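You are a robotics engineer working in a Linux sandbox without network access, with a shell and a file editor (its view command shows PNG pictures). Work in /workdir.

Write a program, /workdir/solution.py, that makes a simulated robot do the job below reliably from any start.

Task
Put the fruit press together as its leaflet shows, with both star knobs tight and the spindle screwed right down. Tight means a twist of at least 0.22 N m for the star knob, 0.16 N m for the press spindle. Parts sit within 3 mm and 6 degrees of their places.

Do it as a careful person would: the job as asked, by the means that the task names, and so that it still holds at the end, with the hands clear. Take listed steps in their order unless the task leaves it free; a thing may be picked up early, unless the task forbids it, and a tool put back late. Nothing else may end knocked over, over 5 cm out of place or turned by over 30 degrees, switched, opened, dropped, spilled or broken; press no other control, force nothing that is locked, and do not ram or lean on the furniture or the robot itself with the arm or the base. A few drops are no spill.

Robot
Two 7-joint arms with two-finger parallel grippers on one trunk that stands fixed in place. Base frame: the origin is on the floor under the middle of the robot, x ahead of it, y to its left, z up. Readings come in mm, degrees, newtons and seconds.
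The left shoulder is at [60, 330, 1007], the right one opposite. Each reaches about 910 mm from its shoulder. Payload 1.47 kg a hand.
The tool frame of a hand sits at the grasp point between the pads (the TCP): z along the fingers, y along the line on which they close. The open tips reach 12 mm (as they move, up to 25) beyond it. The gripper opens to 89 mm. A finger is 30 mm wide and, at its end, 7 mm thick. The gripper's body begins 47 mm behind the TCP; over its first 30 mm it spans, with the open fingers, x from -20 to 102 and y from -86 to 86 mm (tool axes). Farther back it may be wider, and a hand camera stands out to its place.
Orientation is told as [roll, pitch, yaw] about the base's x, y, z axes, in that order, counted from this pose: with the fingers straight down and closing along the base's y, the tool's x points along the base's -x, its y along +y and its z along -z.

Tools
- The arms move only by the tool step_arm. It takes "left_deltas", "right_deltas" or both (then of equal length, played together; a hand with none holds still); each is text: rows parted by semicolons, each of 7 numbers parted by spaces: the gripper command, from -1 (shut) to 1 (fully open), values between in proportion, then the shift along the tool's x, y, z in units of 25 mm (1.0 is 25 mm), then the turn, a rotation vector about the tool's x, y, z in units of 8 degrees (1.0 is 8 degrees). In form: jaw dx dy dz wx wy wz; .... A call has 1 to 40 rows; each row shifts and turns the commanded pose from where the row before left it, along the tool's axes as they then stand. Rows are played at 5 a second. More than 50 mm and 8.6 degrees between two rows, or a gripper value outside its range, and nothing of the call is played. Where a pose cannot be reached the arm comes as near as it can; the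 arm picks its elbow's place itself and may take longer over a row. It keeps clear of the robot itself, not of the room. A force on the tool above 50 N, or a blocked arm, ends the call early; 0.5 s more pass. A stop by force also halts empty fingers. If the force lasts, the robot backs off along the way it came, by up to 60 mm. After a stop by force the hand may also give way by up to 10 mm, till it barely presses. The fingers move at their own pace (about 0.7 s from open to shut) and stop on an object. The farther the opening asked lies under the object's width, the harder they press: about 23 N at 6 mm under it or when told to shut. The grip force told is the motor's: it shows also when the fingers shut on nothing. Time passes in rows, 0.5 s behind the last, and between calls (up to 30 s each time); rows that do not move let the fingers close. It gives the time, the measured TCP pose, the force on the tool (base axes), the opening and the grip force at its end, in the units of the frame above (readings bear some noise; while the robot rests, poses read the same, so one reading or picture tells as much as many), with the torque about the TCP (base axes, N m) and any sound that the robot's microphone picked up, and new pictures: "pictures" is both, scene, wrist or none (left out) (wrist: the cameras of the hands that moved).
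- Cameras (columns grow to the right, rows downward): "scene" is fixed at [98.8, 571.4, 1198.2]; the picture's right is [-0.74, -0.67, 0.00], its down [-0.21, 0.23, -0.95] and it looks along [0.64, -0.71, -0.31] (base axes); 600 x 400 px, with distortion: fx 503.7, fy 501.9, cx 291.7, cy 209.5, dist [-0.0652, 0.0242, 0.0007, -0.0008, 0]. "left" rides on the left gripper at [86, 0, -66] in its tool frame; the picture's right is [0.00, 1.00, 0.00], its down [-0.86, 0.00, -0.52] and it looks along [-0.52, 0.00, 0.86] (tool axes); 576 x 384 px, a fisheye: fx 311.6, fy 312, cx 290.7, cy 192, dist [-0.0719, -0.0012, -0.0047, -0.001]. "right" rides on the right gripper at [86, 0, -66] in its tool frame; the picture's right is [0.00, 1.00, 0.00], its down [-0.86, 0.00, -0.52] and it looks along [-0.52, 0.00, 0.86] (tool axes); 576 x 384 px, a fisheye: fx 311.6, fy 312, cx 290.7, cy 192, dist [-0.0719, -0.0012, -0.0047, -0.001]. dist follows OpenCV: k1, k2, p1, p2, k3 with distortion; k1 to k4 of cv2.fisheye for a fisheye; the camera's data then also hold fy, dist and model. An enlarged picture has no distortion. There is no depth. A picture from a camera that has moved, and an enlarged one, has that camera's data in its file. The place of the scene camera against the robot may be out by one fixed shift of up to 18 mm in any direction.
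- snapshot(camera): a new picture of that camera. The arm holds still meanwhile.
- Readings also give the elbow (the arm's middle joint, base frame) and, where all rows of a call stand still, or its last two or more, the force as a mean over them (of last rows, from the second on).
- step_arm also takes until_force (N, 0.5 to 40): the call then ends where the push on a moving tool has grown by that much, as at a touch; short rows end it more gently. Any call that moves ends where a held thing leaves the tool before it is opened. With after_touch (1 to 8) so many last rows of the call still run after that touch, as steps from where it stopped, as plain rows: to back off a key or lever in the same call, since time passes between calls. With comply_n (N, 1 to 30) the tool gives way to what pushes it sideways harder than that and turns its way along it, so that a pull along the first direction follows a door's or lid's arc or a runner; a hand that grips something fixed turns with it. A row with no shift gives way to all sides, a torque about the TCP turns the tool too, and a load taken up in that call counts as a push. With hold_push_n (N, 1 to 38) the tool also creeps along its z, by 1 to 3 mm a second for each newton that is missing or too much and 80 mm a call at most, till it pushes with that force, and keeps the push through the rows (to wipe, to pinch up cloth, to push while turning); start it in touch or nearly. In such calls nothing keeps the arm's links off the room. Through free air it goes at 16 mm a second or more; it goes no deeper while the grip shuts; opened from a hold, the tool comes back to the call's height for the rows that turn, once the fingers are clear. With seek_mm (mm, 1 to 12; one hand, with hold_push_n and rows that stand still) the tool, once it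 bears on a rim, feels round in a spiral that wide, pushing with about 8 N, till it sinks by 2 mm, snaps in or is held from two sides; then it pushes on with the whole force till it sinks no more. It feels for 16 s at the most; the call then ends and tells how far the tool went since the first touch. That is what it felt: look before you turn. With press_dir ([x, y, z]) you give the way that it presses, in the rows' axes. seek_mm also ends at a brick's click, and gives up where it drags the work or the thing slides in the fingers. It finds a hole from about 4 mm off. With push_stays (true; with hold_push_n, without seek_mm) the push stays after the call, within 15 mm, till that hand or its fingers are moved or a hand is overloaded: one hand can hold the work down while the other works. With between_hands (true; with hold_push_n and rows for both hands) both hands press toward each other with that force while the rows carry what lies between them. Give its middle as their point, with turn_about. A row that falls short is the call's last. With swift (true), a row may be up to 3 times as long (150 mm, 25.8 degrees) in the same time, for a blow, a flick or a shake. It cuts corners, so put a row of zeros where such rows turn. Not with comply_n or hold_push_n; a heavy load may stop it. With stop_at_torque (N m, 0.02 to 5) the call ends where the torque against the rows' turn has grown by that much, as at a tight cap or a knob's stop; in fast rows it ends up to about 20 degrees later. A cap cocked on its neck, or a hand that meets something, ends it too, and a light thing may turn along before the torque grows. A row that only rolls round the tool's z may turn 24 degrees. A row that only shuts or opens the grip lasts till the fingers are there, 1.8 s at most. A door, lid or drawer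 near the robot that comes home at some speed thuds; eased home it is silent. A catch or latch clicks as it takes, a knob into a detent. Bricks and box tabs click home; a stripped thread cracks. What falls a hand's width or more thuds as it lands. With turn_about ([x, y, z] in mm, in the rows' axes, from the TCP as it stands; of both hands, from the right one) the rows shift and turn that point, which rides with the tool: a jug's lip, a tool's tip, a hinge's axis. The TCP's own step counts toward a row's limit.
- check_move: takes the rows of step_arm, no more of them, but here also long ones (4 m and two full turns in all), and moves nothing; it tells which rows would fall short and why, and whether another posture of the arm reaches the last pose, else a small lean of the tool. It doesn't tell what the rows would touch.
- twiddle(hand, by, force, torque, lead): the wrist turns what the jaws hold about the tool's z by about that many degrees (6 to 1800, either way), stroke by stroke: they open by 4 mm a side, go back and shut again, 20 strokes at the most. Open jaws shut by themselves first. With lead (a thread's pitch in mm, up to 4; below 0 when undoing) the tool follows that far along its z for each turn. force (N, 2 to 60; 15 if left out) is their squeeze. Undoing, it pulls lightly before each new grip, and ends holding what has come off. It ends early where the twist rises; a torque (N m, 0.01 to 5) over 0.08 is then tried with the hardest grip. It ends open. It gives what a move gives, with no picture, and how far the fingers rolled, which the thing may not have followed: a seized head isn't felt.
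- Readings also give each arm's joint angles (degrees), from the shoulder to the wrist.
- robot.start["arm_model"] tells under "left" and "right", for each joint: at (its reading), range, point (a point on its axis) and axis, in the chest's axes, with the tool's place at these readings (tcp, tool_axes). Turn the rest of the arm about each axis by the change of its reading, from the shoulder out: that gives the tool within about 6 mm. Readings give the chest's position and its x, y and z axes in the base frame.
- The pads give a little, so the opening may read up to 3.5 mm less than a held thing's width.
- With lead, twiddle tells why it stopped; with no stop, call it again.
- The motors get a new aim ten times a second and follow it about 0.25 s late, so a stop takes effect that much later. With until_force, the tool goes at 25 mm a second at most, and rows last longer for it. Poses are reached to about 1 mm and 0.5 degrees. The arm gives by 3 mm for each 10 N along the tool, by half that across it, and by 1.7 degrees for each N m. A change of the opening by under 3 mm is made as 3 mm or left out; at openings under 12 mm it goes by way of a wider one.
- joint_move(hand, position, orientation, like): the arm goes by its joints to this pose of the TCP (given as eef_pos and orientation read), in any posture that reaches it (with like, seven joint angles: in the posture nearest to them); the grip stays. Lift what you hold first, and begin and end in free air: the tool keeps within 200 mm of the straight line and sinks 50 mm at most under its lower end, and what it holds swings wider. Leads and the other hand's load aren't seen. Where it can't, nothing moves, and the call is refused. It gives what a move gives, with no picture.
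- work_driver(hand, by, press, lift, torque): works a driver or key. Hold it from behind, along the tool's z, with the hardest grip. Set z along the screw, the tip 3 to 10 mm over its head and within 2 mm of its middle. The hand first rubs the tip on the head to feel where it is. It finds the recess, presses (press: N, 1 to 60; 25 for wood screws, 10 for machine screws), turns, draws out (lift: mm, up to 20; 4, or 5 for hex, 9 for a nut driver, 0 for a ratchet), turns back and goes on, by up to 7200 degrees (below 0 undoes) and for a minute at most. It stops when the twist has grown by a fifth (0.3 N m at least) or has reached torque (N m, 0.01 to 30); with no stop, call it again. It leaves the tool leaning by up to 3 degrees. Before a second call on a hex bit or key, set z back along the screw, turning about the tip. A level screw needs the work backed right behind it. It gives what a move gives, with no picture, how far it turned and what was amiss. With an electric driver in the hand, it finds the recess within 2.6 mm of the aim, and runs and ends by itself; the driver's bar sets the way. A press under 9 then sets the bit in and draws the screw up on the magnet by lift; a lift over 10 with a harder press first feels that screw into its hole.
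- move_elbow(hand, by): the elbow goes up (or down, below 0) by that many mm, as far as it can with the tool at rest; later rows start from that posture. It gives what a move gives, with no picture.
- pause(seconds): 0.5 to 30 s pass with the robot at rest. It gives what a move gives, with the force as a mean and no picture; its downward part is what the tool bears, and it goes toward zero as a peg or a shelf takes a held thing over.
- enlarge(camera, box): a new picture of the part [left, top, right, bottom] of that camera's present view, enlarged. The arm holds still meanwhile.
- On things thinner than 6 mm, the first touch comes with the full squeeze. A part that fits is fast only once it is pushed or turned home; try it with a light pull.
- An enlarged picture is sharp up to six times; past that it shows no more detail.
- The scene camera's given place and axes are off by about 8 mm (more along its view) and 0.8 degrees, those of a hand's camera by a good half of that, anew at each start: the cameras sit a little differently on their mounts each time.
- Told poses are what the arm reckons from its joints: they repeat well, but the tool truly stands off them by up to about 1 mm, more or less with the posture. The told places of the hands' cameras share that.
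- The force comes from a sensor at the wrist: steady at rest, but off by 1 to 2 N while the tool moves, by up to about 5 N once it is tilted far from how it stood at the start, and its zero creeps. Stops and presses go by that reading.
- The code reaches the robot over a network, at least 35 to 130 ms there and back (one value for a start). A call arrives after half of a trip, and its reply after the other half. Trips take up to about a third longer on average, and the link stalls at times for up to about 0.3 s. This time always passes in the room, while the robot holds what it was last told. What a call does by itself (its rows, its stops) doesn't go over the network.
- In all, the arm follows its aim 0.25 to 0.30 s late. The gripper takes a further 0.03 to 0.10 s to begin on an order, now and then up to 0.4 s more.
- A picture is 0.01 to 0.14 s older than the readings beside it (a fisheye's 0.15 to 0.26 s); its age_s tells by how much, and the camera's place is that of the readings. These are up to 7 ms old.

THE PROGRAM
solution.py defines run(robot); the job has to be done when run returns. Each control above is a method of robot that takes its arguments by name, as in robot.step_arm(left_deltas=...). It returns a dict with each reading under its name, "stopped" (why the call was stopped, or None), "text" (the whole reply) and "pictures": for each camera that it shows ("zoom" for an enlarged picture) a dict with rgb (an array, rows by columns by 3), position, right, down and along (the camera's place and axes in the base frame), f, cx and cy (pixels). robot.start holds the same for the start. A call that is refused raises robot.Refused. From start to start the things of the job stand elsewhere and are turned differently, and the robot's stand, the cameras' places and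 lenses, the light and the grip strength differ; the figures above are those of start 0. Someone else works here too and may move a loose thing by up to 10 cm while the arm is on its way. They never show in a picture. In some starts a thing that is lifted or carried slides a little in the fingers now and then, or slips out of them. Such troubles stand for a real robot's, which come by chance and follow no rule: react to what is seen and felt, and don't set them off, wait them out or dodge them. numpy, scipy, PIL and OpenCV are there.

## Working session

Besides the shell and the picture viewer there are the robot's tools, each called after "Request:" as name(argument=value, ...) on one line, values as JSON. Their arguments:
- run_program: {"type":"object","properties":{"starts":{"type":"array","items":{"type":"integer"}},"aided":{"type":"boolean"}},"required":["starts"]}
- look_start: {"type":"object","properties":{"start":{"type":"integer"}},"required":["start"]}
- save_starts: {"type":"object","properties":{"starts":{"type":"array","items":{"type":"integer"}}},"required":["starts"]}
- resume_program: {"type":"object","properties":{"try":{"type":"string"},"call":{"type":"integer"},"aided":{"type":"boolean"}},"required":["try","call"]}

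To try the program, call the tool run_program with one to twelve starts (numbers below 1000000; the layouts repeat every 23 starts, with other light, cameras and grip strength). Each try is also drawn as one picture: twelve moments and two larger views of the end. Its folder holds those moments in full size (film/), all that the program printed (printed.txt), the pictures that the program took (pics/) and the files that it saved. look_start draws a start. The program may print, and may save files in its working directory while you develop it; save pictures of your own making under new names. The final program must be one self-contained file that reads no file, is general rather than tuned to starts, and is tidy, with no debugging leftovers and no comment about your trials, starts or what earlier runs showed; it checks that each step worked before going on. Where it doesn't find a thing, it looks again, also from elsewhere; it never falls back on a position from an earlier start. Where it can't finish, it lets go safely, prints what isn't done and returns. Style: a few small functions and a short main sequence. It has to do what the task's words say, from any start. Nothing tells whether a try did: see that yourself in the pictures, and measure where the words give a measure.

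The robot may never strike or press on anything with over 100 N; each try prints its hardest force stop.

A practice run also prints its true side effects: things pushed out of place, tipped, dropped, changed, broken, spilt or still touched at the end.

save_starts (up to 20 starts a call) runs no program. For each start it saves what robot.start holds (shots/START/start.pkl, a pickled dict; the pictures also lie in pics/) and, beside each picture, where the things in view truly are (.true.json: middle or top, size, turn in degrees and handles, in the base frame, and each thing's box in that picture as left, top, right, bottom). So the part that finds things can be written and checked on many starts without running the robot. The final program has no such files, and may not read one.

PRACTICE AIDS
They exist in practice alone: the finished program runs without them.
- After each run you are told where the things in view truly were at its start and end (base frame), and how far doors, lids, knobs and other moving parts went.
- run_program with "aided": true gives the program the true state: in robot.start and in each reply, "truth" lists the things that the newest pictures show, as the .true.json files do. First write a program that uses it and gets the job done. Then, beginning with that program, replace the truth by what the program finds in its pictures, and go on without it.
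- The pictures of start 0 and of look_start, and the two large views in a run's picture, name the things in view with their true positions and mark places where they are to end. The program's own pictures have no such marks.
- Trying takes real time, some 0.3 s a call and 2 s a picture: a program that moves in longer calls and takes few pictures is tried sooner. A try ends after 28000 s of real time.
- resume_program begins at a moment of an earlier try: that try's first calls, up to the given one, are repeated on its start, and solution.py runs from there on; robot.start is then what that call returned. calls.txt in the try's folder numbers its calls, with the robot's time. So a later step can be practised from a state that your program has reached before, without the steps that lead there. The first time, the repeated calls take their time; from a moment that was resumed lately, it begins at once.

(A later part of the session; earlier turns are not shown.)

```bash
cd /workdir; cat src/1_geometry.py src/2_arm.py src/3_vision.py
```

```text
"""Puts the fruit press together in the order of its leaflet.

Lengths are in mm and angles in degrees; a pose is a 4 x 4 matrix. Every part is a set of convex
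solids that serves both to find it in the hand cameras' pictures and to keep the hands clear of it.
"""
import itertools
from collections import namedtuple
from contextlib import suppress
from functools import lru_cache

import cv2
import numpy as np
from scipy.linalg import block_diag
from scipy.optimize import least_squares
from scipy.spatial import ConvexHull, KDTree
from scipy.spatial.distance import cdist
from scipy.spatial.transform import Rotation

inv, norm = np.linalg.inv, np.linalg.norm
UP = np.array([0.0, 0.0, 1.0])
TABLE = (470, -740), (1030, 580)


class Trouble(Exception):
    """A step did not work out."""


class FellShort(Trouble):
    """An arm did not reach its aim."""


# ---------------------------------------------------------------- poses

def cos(degrees):
    return np.cos(np.radians(degrees))


def shift(x=0.0, y=0.0, z=0.0):
    pose = np.eye(4)
    pose[:3, 3] = x, y, z
    return pose


def turn(axis, degrees):
    pose, i, j = np.eye(4), *{"x": (1, 2), "y": (2, 0), "z": (0, 1)}[axis]
    c, s = np.cos(np.radians(degrees)), np.sin(np.radians(degrees))
    pose[[i, i, j, j], [i, j, i, j]] = c, -s, s, c
    return pose


def nudge(step):
    """The pose for a shift and a rotation vector."""
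    pose = shift(*step[:3])
    pose[:3, :3] = Rotation.from_rotvec(step[3:], degrees=True).as_matrix()
    return pose


def step_between(a, b):
    """The shift and rotation vector that lead from pose a to pose b, in a's axes."""
    pose = inv(a) @ b
    return np.r_[pose[:3, 3], Rotation.from_matrix(pose[:3, :3]).as_rotvec(degrees=True)]


def moved(pose, points):
    return np.asarray(points, float) @ pose[:3, :3].T + pose[:3, 3]


def raised(pose, height):
    return shift(z=height) @ pose


def swung(pose, centre, degrees):
    """The pose turned about the upright line through centre."""
    return shift(*centre) @ turn("z", degrees) @ shift(*-np.asarray(centre)) @ pose


def bearing(vector):
    return np.degrees(np.arctan2(vector[1], vector[0]))


def wrapped(angle, period=360):
    return (angle + period / 2) % period - period / 2


def pointing(heading, lean):
    """Tool axes that lean from straight down toward heading, with the camera on the upper side."""
    return turn("z", heading) @ turn("y", -lean) @ turn("x", 180)


def heading_of(tool):
    return bearing(tool[:3, 1]) + 90


def angle_between(a, b):
    """Between unit vectors."""
    return np.degrees(np.arccos(np.clip((a * b).sum(axis=-1), -1, 1)))


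def square_to(axis, vector):
    """The unit vector along the part of vector that is square to the unit vector axis."""
    part = vector - (vector * axis).sum(axis=-1, keepdims=True) * axis
    return part / (norm(part, axis=-1, keepdims=True) + 1e-9)


def is_upright(pose):
    """On either end."""
    return abs(pose[2, 2]) > 0.97


def overturned(height):
    """The pose that puts a thing of this height on its head."""
    return shift(z=height) @ turn("x", 180)


# ---------------------------------------------------------------- shapes

class Solid:
    """A convex body. Its outline is sought in pictures if seen; it hides and blocks if hard."""

    def __init__(self, corners, seen=True, hard=True):
        hull = ConvexHull(corners)
        self.corners, self.seen, self.hard = hull.points, seen, hard
        self.planes = np.unique(hull.equations.round(4), axis=0)
        self.faces = hull.points[hull.simplices]

    def surface(self, spacing):
        """Points strewn over the faces."""
        points = []
        for a, b, c in self.faces:
            u, v = np.meshgrid(*(np.linspace(0, 1, int(length / spacing) + 2)
                                 for length in (max(norm(b - a), norm(c - a)), norm(c - b))))
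            u, v = u.reshape(-1, 1), v.reshape(-1, 1)
            points.append(a + u * (b - a) + u * v * (c - b))
        points = np.vstack(points)
        return points[np.unique((points / (0.6 * spacing)).round(), axis=0, return_index=True)[1]]

    def outside(self, points):
        """How far each point lies outside each face."""
        return points @ self.planes[:, :3].T + self.planes[:, 3]

    def hides(self, points, eye):
        """Which of the points lie behind or in this body, seen from eye."""
        rays = eye - points
        rays /= norm(rays, axis=1, keepdims=True)
        depth = -0.15 - self.outside(points)
        rate = rays @ self.planes[:, :3].T + 1e-9
        enter = np.where(rate < 0, depth / rate, 0).max(axis=1)
        leave = np.where(rate > 0, depth / rate, np.inf).min(axis=1)
        return leave > np.maximum(enter, 0)


def slab(x, y, z0, z1):
    return np.array(list(itertools.product((-x, x), (-y, y), (z0, z1))), float)


def circle(radius, z, count=12):
    angles = np.linspace(0, 2 * np.pi, count, endpoint=False)
    return np.column_stack([radius * np.cos(angles), radius * np.sin(angles), np.full(count, z)])


def lathe(*profile, x=0, y=0):
    """The corners of an upright round body, from (radius, height) pairs."""
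    return np.vstack([circle(radius, z, 48 if radius > 30 else 24) for radius, z in profile]) + (x, y, 0)


def rod(radius, z0, z1, x=0, y=0):
    return lathe((radius, z0), (radius, z1), x=x, y=y)


def disc(radius, z, x=0, y=0):
    """A circle that shows on a face."""
    return Solid(rod(radius, z, z + 0.02, x, y), hard=False)


def ring(inner, outer, z0, z1):
    sector = [(r * np.cos(a), r * np.sin(a), z) for r in (inner, outer) for a in (-0.131, 0.131) for z in (z0, z1)]
    return [Solid(moved(turn("z", a), sector), seen=False) for a in range(0, 360, 15)]


def grid(xs, ys, zs):
    return np.array(list(itertools.product(xs, ys, zs)), float)


class Shape:
    """A kind of thing, upright with its foot at the origin.

    It is the same after a turn by period, and on its head if both ends are alike. Marks are (colour, points) pairs
    by which it is told from afar; body is the one that serves instead when it has tipped over.
    """

    def __init__(self, name, period, solids, marks=(), body=None, spacing=4, ends_alike=False):
        self.name, self.period, self.solids, self.marks, self.body = name, period, solids, marks, body
        hard = [solid for solid in solids if solid.hard]
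        self.points = np.vstack([solid.surface(spacing) for solid in hard])
        self.boxes = np.array([(solid.corners.min(axis=0), solid.corners.max(axis=0)) for solid in hard])
        self.middle = (self.points.min(axis=0) + self.points.max(axis=0)) / 2
        self.radius = norm(self.points - self.middle, axis=1).max()
        self.spins = [turn("z", angle) for angle in range(0, 360, period)]
        self.spins += [overturned(2 * self.middle[2]) @ spin for spin in self.spins if ends_alike]
        trials = np.random.default_rng(0).uniform(self.points.min(axis=0) - 8, self.points.max(axis=0) + 8, (3000, 3))
        self.halo = trials[np.abs(np.min([solid.outside(trials).max(axis=1) for solid in hard], axis=0) - 6) < 1.5]

    def marks_at(self, rest):
        """The marks as they lie at this pose, and points all round where the first one's colour does not show."""
        marks, halo = [self.body] if self.body and rest[2, 2] < 0.9 else self.marks, moved(rest, self.halo)
        return [(colour, moved(rest, points)) for colour, points in marks] + [("no " + marks[0][0], halo[halo[:, 2] > 4][:36])]

    def lying(self, axes):
        """The pose in which it lies, so turned, on the level zero with its middle over the origin."""
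        pose = axes @ shift(*-self.middle)
        return raised(pose, -moved(pose, self.points)[:, 2].min())


class Thing:
    def __init__(self, shape, pose):
        self.shape, self.pose = shape, pose
        self.fitted = self.astray = self.in_doubt = False

    @property
    def middle(self):
        return moved(self.pose, self.shape.middle)

    @property
    def points(self):
        return moved(self.pose, self.shape.points)

    def contains(self, points):
        points = moved(inv(self.pose), points)
        return np.any([solid.outside(points).max(axis=1) < 0 for solid in self.shape.solids if solid.hard], axis=0)

    def hides(self, points, eye):
        points, eye = moved(inv(self.pose), points), moved(inv(self.pose), eye)
        return np.any([solid.hides(points, eye) for solid in self.shape.solids if solid.hard], axis=0)


# Heights on the press count from the table.
ROD_Y, ROD_TOP, POST_TOP, BEAM_FOOT, BEAM_TOP, NUT_TOP = 118, 192, 100, 160, 182, 188
SOCKET_RADIUS, SOCKET_FLOOR, SOCKET_TOP, HOOP_FOOT = 60, 27, 46, 113

BASE = Shape("base", 180, [
    Solid(slab(99.6, 154.7, 1.4, 20.2)), Solid(lathe((90.5, 20.5), (91.3, 39.7)), hard=False), disc(86.7, 39.7),
    *ring(87.2, 90.8, 20, 39.4), *ring(52, 70, 20, SOCKET_TOP), Solid(rod(87, 20, SOCKET_FLOOR), seen=False),
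    Solid(slab(14, 5, 20, 34) - (104, 0, 0), seen=False),
    *(disc(3.8, 22, x, y) for x in (-82, 82) for y in (-138, 138)),
    *(Solid(rod(radius, z0, z1, y=y)) for y in (-ROD_Y, ROD_Y)
      for radius, z0, z1 in ((16.7, 20.4, 28.5), (10.8, 29, POST_TOP), (3.8, POST_TOP, ROD_TOP - 1.5)))],
    [("red", np.vstack([circle(30, 25), circle(80, 30)])),
     ("wood", grid((-85, -45, 45, 85), (-140, -105, 105, 140), [20]))], spacing=7)
STAVE = Shape("stave", 180, [Solid(np.vstack([slab(11.9, 5, 3, 97), slab(10.8, 3.9, 0, 100)]))],
              [("pale wood", grid((-8, 8), [0], range(5, 96, 15)))], spacing=3, ends_alike=True)
SLOTS = [shift(x, y, 6) for x in range(-95, 96, 38) for y in (-36, 36)]
RACK = Shape("stave rack", 180, [
    Solid(slab(119.2, 47.3, 0, 5)), *(Solid(slab(119, 11, 5, 22) + (0, y, 0), seen=False) for y in (-36, 36))], spacing=7)
FULL_RACK = Shape("stave rack", 180, RACK.solids + [Solid(moved(slot, STAVE.solids[0].corners)) for slot in SLOTS],
                  [("slate", grid(range(-100, 101, 40), (-12, 12), [6])),
                   ("pale wood", np.array([moved(slot, (0, 0, 95)) for slot in SLOTS]))], spacing=20)
HOOP = Shape("hoop", 15, [Solid(rod(70.9, 0, 18), hard=False), disc(56.1, 17), *ring(56.7, 70.4, 0, 16.5)],
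             [("red", circle(63, 12))])
PLATE = Shape("pressing plate", 15, [
    Solid(rod(52.9, 0.5, 15.3)), Solid(lathe((15.6, 15.6), (15.6, 81), (13.5, 83.5))), disc(13.2, 84.5)],
    [("wood", circle(45, 12)), ("steel", circle(7, 85, 4))],
    ("wood", np.vstack([circle(48, 3, 8), circle(48, 13, 8), *(circle(11, z, 3) for z in (45, 60, 75))])))
SLEEVE = Shape("sleeve", 15, [Solid(rod(11, 0, 60)), disc(11, 60), disc(4.5, 59.9), disc(11, 0), disc(4.5, 0.08)],
               [("steel", circle(8.3, 60, 8)), ("no steel", grid([0], [0], [59]))],
               ("steel", np.vstack([circle(5, z, 3) for z in range(5, 56, 10)])), ends_alike=True)
BEAM = Shape("crossbeam", 180, [
    Solid(slab(139.6, 17.8, 0.5, 22)), Solid(rod(14, 22.3, 28), hard=False), Solid(rod(12, 22, 28), seen=False),
    disc(7.5, 28), disc(4.4, 22, -ROD_Y), disc(4.4, 22, ROD_Y)],
    [("wood", grid((-132, -95, -50, 50, 95, 132), (-10, 10), [20])), ("brass", circle(11, 27, 8))],
    ("wood", grid(range(-132, 133, 33), [0], [11])))
LOBE = [(r * cos(a + 90), r * cos(a)) for a in range(-36, 37, 6) for r in (0, 16 + 1.8 * cos(5 * a))]
KNOB = Shape("star knob", 72, [
    Solid(rod(9.8, 0, 8.5)), disc(4, 0), Solid(lathe((12.2, 7.5), (13.9, 9.7), (13.9, 23.3), (12.2, 25.6)), seen=False),
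    *(Solid(moved(turn("z", a), [(scale * x, scale * y, z) for x, y in LOBE for scale, z in profile]), not hard, hard)
      for a in range(0, 360, 72) for profile, hard in ((((0.89, 8), (1, 10.2), (1, 22.8), (0.89, 25)), False),
                                                       (((0.87, 7.6), (0.98, 9.9), (0.98, 23), (0.87, 25.4)), True)))],
    [("black", np.vstack([circle(14, 11, 7), circle(14, 22, 7), circle(7, 2, 5)]))])
PILOT, HUB_FOOT, BAR_HEIGHT = 36, 52, 72
SPINDLE = Shape("spindle", 180, [
    Solid(lathe((2.6, 0), (4.6, 2), (4.6, PILOT))), Solid(rod(7, PILOT - 0.5, HUB_FOOT), seen=False),
    Solid(lathe((11.8, HUB_FOOT), (13.8, HUB_FOOT + 2), (13.8, 80), (11.8, 82))),
    *(Solid(moved(shift(z=BAR_HEIGHT) @ turn("y", a), rod(3.9, 13, 46))) for a in (-90, 90))],
    [("red", grid((-7, 7), [0], (68, 78))),
     ("steel", np.vstack([grid((-40, -32, -24, 24, 32, 40), [0], [BAR_HEIGHT]), grid([0], [0], (10, 25))]))], spacing=3)
STAND = Shape("spindle stand", 180, [Solid(slab(19.9, 17.8, 0.3, 40)), disc(7.7, 40), Solid(slab(31.8, 17.8, 0, 3.7))],
              [("pale wood", grid((-14, 14), (-12, 0, 12), [38])), ("pale wood", grid((-28, 28), (-12, 12), [3]))])
LEAFLET = Shape("leaflet", 360, [Solid(moved(turn("y", 38), slab(1, 210, 2, 297)))],
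                [("paper", moved(turn("y", 38), grid([0], range(-200, 201, 50), [8]))),
                 ("paper", moved(turn("y", 38), grid([0], (-203, 203), (10, 40, 70, 100)))),
                 ("table", np.vstack([grid([-12], range(-200, 201, 100), [0]), grid((0, 20), (-250, 250), [0])]))], spacing=10)

# The ways in which a part can rest on the table, with its length along y.
UPRIGHT, ON_HEAD, ON_FACE, ACROSS = np.eye(4), turn("x", 180), turn("x", 90), turn("z", 90)
RESTS = {shape: [shape.lying(axes) for axes in ways] for shape, ways in {
    STAVE: (UPRIGHT, ON_FACE, ON_FACE @ ACROSS), HOOP: (UPRIGHT,), PLATE: (UPRIGHT, turn("x", 119)),
    SLEEVE: (UPRIGHT, ON_FACE), BEAM: (ACROSS, ACROSS @ ON_FACE, ACROSS @ ON_HEAD, turn("y", 90)),
    KNOB: (UPRIGHT, ON_HEAD, ON_FACE, ON_FACE @ turn("z", 36)), SPINDLE: (ON_FACE,)}.items()}


# ---------------------------------------------------------------- the hand

def finger_reach(opening):
    """How far the fingertips stand beyond the TCP."""
    return np.sqrt(55 ** 2 - (opening / 2 - 9) ** 2) - 30


@lru_cache(None)
def hand_boxes(opening):
    """The fingers, their links, the gripper's body and the camera as (low, high) corners in tool axes."""
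    y, z = opening / 2, finger_reach(opening)
    finger = [((-16, y, z - 50), (16, y + 7, z)), ((-9, y, z - 50), (9, y + 14, z - 12)),
              ((-15, y, -50), (15, y + 18, z - 39)), ((-8, y, z - 78), (8, y + 33, z - 50)),
              ((-7, 40, -88), (7, 53 + 0.73 * y, z - 62))]
    other = [((x0, -y1, z0), (x1, -y0, z1)) for (x0, y0, z0), (x1, y1, z1) in finger]
    body = [((-23, -50, -75), (23, 50, -47)), ((-29, -50, -110), (29, 50, -75)), ((-38, -48, -200), (38, 48, -110)),
            ((-56, -15, -121), (0, 15, -84)), ((70, -15, -102), (108, 15, -64)), ((0, -8, -132), (85, 8, -90))]
    return np.array(finger + other + body, float)


@lru_cache(None)
def hand_shape(opening):
    """What the hand hides from its own camera."""
    boxes = hand_boxes(opening)[:11]
    return Shape("hand", 360, [Solid(list(itertools.product(*box.T)), seen=False) for box in boxes], spacing=50)


# The shut fingertips' face toward the camera.
TIPS = Shape("fingertips", 360, [Solid(slab(0.01, 6.1, 9, 23.4) + (15, 0, 0))])

# The open hand comes to a grip, and leaves it, along the fingers for the length lead, and else straight down.
< truncated lines 332-523 >
        self.aim = self.pose

    def picture(self, point, radius):
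        """An enlarged picture of all within radius of point."""
        x, y, z = moved(inv(self.pose @ CAMERA @ self.mount), point)
        angle = np.arctan2(np.hypot(x, y), z)
        scale = self.lens["f"] * angle * (1 + self.lens["dist"][0] * angle ** 2) / max(np.hypot(x, y), 1e-6)
        size = np.array(self.lens["rgb"].shape[1::-1])
        half = np.clip(self.lens["f"] * np.arctan(max(radius, 64) / norm((x, y, z))), 48, size[1] / 2)
        centre = np.clip((self.lens["cx"] + scale * x, self.lens["cy"] + scale * y), half, size - half)
        reply = self.robot.enlarge(camera=self.side, box=[int(v) for v in (*centre - half, *centre + half)])
        return View(reply["pictures"]["zoom"], self)


# ---------------------------------------------------------------- measuring in pictures

# The middle and spread of brightness, red over green and green over blue, as logarithms relative to the table.
COLOURS = {"table": ((-0.05, 0, 0), (0.35, 0.05, 0.08)), "red": ((-0.9, 0.8, -0.1), (0.6, 0.3, 0.15)),
           "wood": ((-0.65, 0.24, 0.16), (0.45, 0.08, 0.13)), "pale wood": ((-0.25, 0.18, 0.22), (0.4, 0.09, 0.11)),
           "brass": ((-0.3, 0.19, 0.7), (0.5, 0.15, 0.3)), "steel": ((0.1, -0.05, -0.15), (0.6, 0.07, 0.08)),
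           "black": ((-1.9, -0.05, -0.1), (0.9, 0.15, 0.17)), "slate": ((-0.95, 0.04, -0.04), (0.35, 0.07, 0.09)),
           "paper": ((0.35, -0.02, -0.13), (0.3, 0.07, 0.1))}


class View:
    """An enlarged picture from a hand's camera."""

    def __init__(self, picture, arm):
        self.arm, self.rgb = arm, picture["rgb"]
        self.f, self.centre = picture["f"], np.array([picture["cx"], picture["cy"]])
        self.hand = Thing(hand_shape(round(arm.width)), arm.pose)
        lab = cv2.cvtColor(cv2.GaussianBlur(self.rgb.astype(np.float32) / 255, (0, 0), 0.9), cv2.COLOR_RGB2Lab)
        self.slopes = [cv2.Sobel(lab, -1, *axis, scale=1 / 8) for axis in ((1, 0), (0, 1))]
        self.novelty = 1

    @property
    def camera(self):
        return self.hand.pose @ CAMERA @ self.arm.mount

    def project(self, points):
        local = moved(inv(self.camera), points)
        return self.centre + self.f * local[..., :2] / np.maximum(local[..., 2:], 5)

    def sample(self, image, points):
        """The image's values where the points (rows by columns) show; zero outside."""
        return cv2.remap(image, self.project(points).astype(np.float32), None, cv2.INTER_LINEAR)

    def uncovered(self, things):
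        """One where neither the hand nor any of the things covers the picture, else zero."""
        mask = np.ones(self.rgb.shape[:2], np.float32)
        for thing in [self.hand, *things]:
            for solid in thing.shape.solids:
                outline = cv2.convexHull(self.project(moved(thing.pose, solid.corners)).astype(np.int32))
                cv2.polylines(cv2.fillConvexPoly(mask, outline, 0), [outline], True, 0, 13 if thing is self.hand else 3)
        return mask

    def tones(self):
        """Brightness, red over green and green over blue, as logarithms."""
        logs = np.log(cv2.GaussianBlur(self.rgb.astype(np.float32), (0, 0), 0.8) + 4)
        return np.dstack([logs.mean(axis=2), logs[..., 0] - logs[..., 1], logs[..., 1] - logs[..., 2]])

    def table_tones(self, table):
        """The tones of the table top, which fills most of a wide picture."""
        level = grid(*(range(low, high, 10) for low, high in zip(*TABLE)), [table])[None]
        pixels = self.sample(self.tones(), level)[self.sample(self.uncovered([]), level) > 0.99]
        return np.median(pixels[np.argsort(pixels[:, 0])][int(0.45 * len(pixels)):int(0.7 * len(pixels))], axis=0)

    def compare(self, earlier, parts, table):
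        """Plays down all that an earlier picture from the same place showed alike, save where the parts stood in it."""
        corners = slab(150, 150, 0, 0)[::2] + (*self.camera[:2, 3], table)
        warp = cv2.getPerspectiveTransform(*(view.project(corners).astype(np.float32) for view in (earlier, self)))
        before = cv2.warpPerspective(np.dstack([earlier.tones(), earlier.uncovered(parts)]), warp, self.rgb.shape[1::-1],
                                     borderMode=cv2.BORDER_REPLICATE)
        now, patch = self.tones() - np.median(self.tones() - before[..., :3], axis=(0, 1)), np.ones((3, 3))
        change = (now - now.clip(cv2.erode(before, patch)[..., :3], cv2.dilate(before, patch)[..., :3])) / (0.08, 0.025, 0.03)
        self.novelty = cv2.dilate(1 - 0.8 * before[..., 3] * np.exp(-0.5 * (change ** 2).sum(axis=2)), patch).astype(np.float32)

    def likeness(self, colour):
        """How much each pixel is like the named colour."""
        middle, spread = np.float32(COLOURS[colour])
        return self.novelty * np.exp(-0.5 * (((self.tones() - self.arm.table_tones - middle) / spread) ** 2).sum(axis=2))

    def hidden(self, points, things):
        """Which points are out of the picture or behind one of the things."""
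        pixels, eye = self.project(points), self.camera[:3, 3]
        hidden = (pixels.min(axis=1) < 4) | (pixels.max(axis=1) > len(self.rgb) - 5)
        rays = (points - eye) / norm(points - eye, axis=1, keepdims=True)
        for thing in things:
            near = ~hidden & (norm(np.cross(rays, thing.middle - eye), axis=1) < thing.shape.radius)
            if near.any():
                hidden[near] = thing.hides(points[near], eye)
        return hidden

    def outline(self, thing, others, count=260):
        """Points on the thing's visible outline, their outward normals in the picture, and the visible share."""
        edges = []
        for solid in thing.shape.solids:
            if solid.seen:
                corners = moved(thing.pose, solid.corners)
                loop = corners[cv2.convexHull(self.project(corners).astype(np.float32), returnPoints=False)[:, 0]]
                edges.append(np.stack([loop, np.roll(loop, -1, axis=0)], axis=1))
        edges = np.vstack(edges)
        along = np.diff(self.project(edges), axis=1)[:, 0]
        length = np.minimum(norm(along, axis=1), 2 * len(self.rgb))
        ends = np.cumsum(length)
        marks = np.arange(1, ends[-1], max(2.5, ends[-1] / 5 / count))
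        which = np.searchsorted(ends, marks)
        points = edges[which, 1] + ((ends[which] - marks) / length[which])[:, None] * (edges[which, 0] - edges[which, 1])
        normals = along[which, ::-1] * (1, -1) / norm(along[which], axis=1, keepdims=True)
        own = np.flatnonzero(~thing.hides(points, self.camera[:3, 3]))
        keep = own[~self.hidden(points[own], others if thing.shape is TIPS else [self.hand, *others])]
        share = len(keep) / max(len(own), 1)
        keep = keep[::len(keep) // count + 1]
        return points[keep], normals[keep], share

    def edge_strength(self, points, normals, slip, offsets):
        """How sharply the colour changes across the outline (0 to 1), at these offsets along its normals."""
        at = (self.project(points)[:, None] + slip + offsets[:, None] * normals[:, None]).astype(np.float32)
        dx, dy = (cv2.remap(slope, at, None, cv2.INTER_CUBIC) for slope in self.slopes)
        nx, ny = normals[:, 0, None, None], normals[:, 1, None, None]
        change = np.maximum(norm(dx * nx + dy * ny, axis=2) - norm(dx * ny - dy * nx, axis=2), 0)
        return change / (change + 1.5)

    def rates(self, points, normals, frame):
        """How far each outline point moves along its normal for a unit step along and about the frame's axes."""
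        pixels = self.project(points)
        steps = (frame @ nudge(step) @ inv(frame) for step in 0.1 * np.eye(6))
        return np.column_stack([10 * ((self.project(moved(step, points)) - pixels) * normals).sum(axis=1) for step in steps])


def best_grid_step(strength_at, rates, spans, blur):
    """The step within the spans that lays an outline on the most edges; the grid's spacing, also in pixels."""
    pixels = spans * np.sqrt((rates ** 2).mean(axis=0))
    while np.prod(2 * (pixels / blur).round() + 1) > 7000:
        blur *= 1.15
    counts = (pixels / blur).round().astype(int)
    steps = np.array(list(itertools.product(*(np.linspace(-s, s, 2 * n + 1) if n else [0] for s, n in zip(spans, counts)))))
    offsets = (steps @ rates.T).round().astype(int)
    reach = np.abs(offsets).max() + 1
    strength = strength_at(np.arange(-reach, reach + 1.0)).astype(np.float32)
    strength = cv2.dilate(strength, np.ones((1, 2 * int(blur / 1.6) + 1)))
    strength = cv2.GaussianBlur(strength, (0, 1), 0.5 * blur, sigmaY=0.1)
    score = strength[np.arange(len(rates)), offsets + reach].mean(axis=1)
    score -= 0.01 * ((steps / np.maximum(spans, 1e-9)) ** 2).sum(axis=1)
    return steps[score.argmax()], spans / np.maximum(counts, 1), blur


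def nearest_edges(strength_at, reach):
    """For each outline point the offset of the likeliest edge within reach, and that edge's strength."""
    offsets = np.arange(-reach - 0.25, reach + 0.5, 0.25)
    strength = strength_at(offsets)
    inner = strength[:, 1:-1]
    peaks = inner * (inner >= strength[:, :-2]) * (inner > strength[:, 2:])
    best = (peaks * np.exp(-0.7 * (offsets[1:-1] / reach) ** 2)).argmax(axis=1)
    return offsets[1:-1][best], peaks[np.arange(len(peaks)), best]


Match = namedtuple("Match", "pose score share weight")


def fit(views, thing, spans, others=(), frame=None):
    """Lays the thing's outline on the pictures' edges, by steps within spans along and about the frame's axes.

    Each of several pictures may be a little displaced. The score tells how much of the visible outline lies on edges,
    the share how much of the outline is visible, and the weight (a matrix) how well each step is known.
    """
    frame = shift(*thing.middle) if frame is None else frame
    others = [other for other in others if other is not thing]
    slips = [(len(views) > 1) * view.f / norm(thing.middle - view.camera[:3, 3]) for view in views]
    spans, trial = np.r_[spans, np.repeat(slips, 2)], Thing(thing.shape, thing.pose)
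    total, free, search, blur = np.zeros(len(spans)), spans > 0, spans[:6], np.inf
    for reach in (None, None, None, 3.0, 3.0, 2.0, 2.0):
        if reach is None and blur < 1.6 + max(slips) / 2:
            continue
        points, normals, shares = zip(*(view.outline(trial, others) for view in views))
        sideways = block_diag(*normals)
        if len(sideways) < 12:
            return Match(thing.pose, 0.0, 0.0, None)
        rates = np.hstack([np.vstack([view.rates(*outline, frame @ nudge(total[:6]))
                                      for view, *outline in zip(views, points, normals)]), sideways])

        def strength_at(offsets):
            return np.vstack([view.edge_strength(*outline, offsets) for view, *outline
                              in zip(views, points, normals, total[6:].reshape(-1, 2)) if len(outline[0])])

        if reach is None:
            step, spacing, blur = best_grid_step(strength_at, rates[:, :6], search, 1 + max(slips) / 2)
            total[:6], search = total[:6] + step, np.minimum(1.5 * spacing, spans[:6])
        else:
            offsets, strength = nearest_edges(strength_at, reach)
            step, prior = np.zeros(free.sum()), 4 / spans[free] ** 2
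            trust = 20 * len(views) / len(rates) / (0.15 + 0.05 * (rates[:, :3] ** 2).sum(axis=1).mean())
            for _ in range(5):
                misses = offsets - rates[:, free] @ step
                weighted = trust * rates[:, free].T * strength ** 2 / (1 + (misses / 0.9) ** 2)
                weight = weighted @ rates[:, free] + np.diag(prior)
                step = np.linalg.solve(weight, weighted @ offsets - prior * total[free])
            total[free] += step
        trial.pose = frame @ nudge(total[:6]) @ inv(frame) @ thing.pose
    return Match(trial.pose, float(np.mean(np.minimum(strength / 0.55, 1) * (np.abs(misses) < 1.4))), max(shares), weight)


# ---------------------------------------------------------------- telling things by their colours

def placed(values):
    """The poses for rows of x, y, z, roll, slope and yaw."""
    poses = np.tile(np.eye(4), (len(values), 1, 1))
    poses[:, :3, :3], poses[:, :3, 3] = Rotation.from_euler("yxz", values[:, 3:], degrees=True).as_matrix(), values[:, :3]
    return poses


class Overview:
    """What some pictures together tell of the colour at any point, with the given things left out."""

    def __init__(self, views, things):
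        self.masks, self.layers = {view: view.uncovered(things) for view in views}, {}

    def agreement(self, colour, points):
        """How much the points (rows by columns) look like the colour."""
        name = colour.removeprefix("no ")
        if name not in self.layers:
            self.layers[name] = {view: np.dstack([view.likeness(name) * mask, mask]) for view, mask in self.masks.items()}
        sums = sum(view.sample(layer, points) for view, layer in self.layers[name].items())
        share = (sums[..., 0] + 0.03) / (sums[..., 1] + 0.2)
        return share if name == colour else 1 - share ** 2

    def scores(self, marks, values):
        """How well the marks agree with the pictures at each of the placings."""
        poses = placed(values)
        shares = [self.agreement(colour, points @ poses[:, :3, :3].transpose(0, 2, 1) + poses[:, None, :3, 3]).mean(axis=1)
                  for colour, points in marks]
        return np.prod(shares, axis=0) ** (1 / len(marks))

    def candidates(self, marks, area, levels, slope, apart):
        """Yields the likeliest placings of the marks that lie so far apart, each with its score, from a random search."""
        low, high = (*area[0], levels[0], -slope, -slope, -200), (*area[1], levels[1], slope, slope, 200)
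        rng, found = np.random.default_rng(0), []
        tries = np.vstack([batch[np.argsort(-self.scores([(colour, rng.choice(points, 2)) for colour, points in marks], batch))[:600]]
                           for batch in rng.uniform(low, high, (10, 16000, 6))])
        best, swing = tries[np.argsort(-self.scores(marks, tries))[:150]], 100 / np.ptp(marks[0][1], axis=0).max(initial=30)
        for spread in (16, 12, 9, 6, 4, 3, 2, 1.5):
            steps = rng.normal(0, spread, (150, 16, 6)) * np.repeat([1, swing], 3) * rng.integers(0, 2, (150, 16, 6))
            tries = np.clip(np.hstack([best[:, None], best[:, None] + steps]), low, high)
            scores = self.scores(marks, tries.reshape(-1, 6)).reshape(150, -1)
            best = tries[np.arange(150), scores.argmax(axis=1)]
        for score, pose in sorted(zip(scores.max(axis=1), placed(best)), key=lambda pair: -pair[0]):
            if all(cdist(moved(pose, marks[0][1]), other).min(axis=1).max() > apart for other in found):
                found.append(moved(pose, marks[0][1]))
                yield score, pose
```

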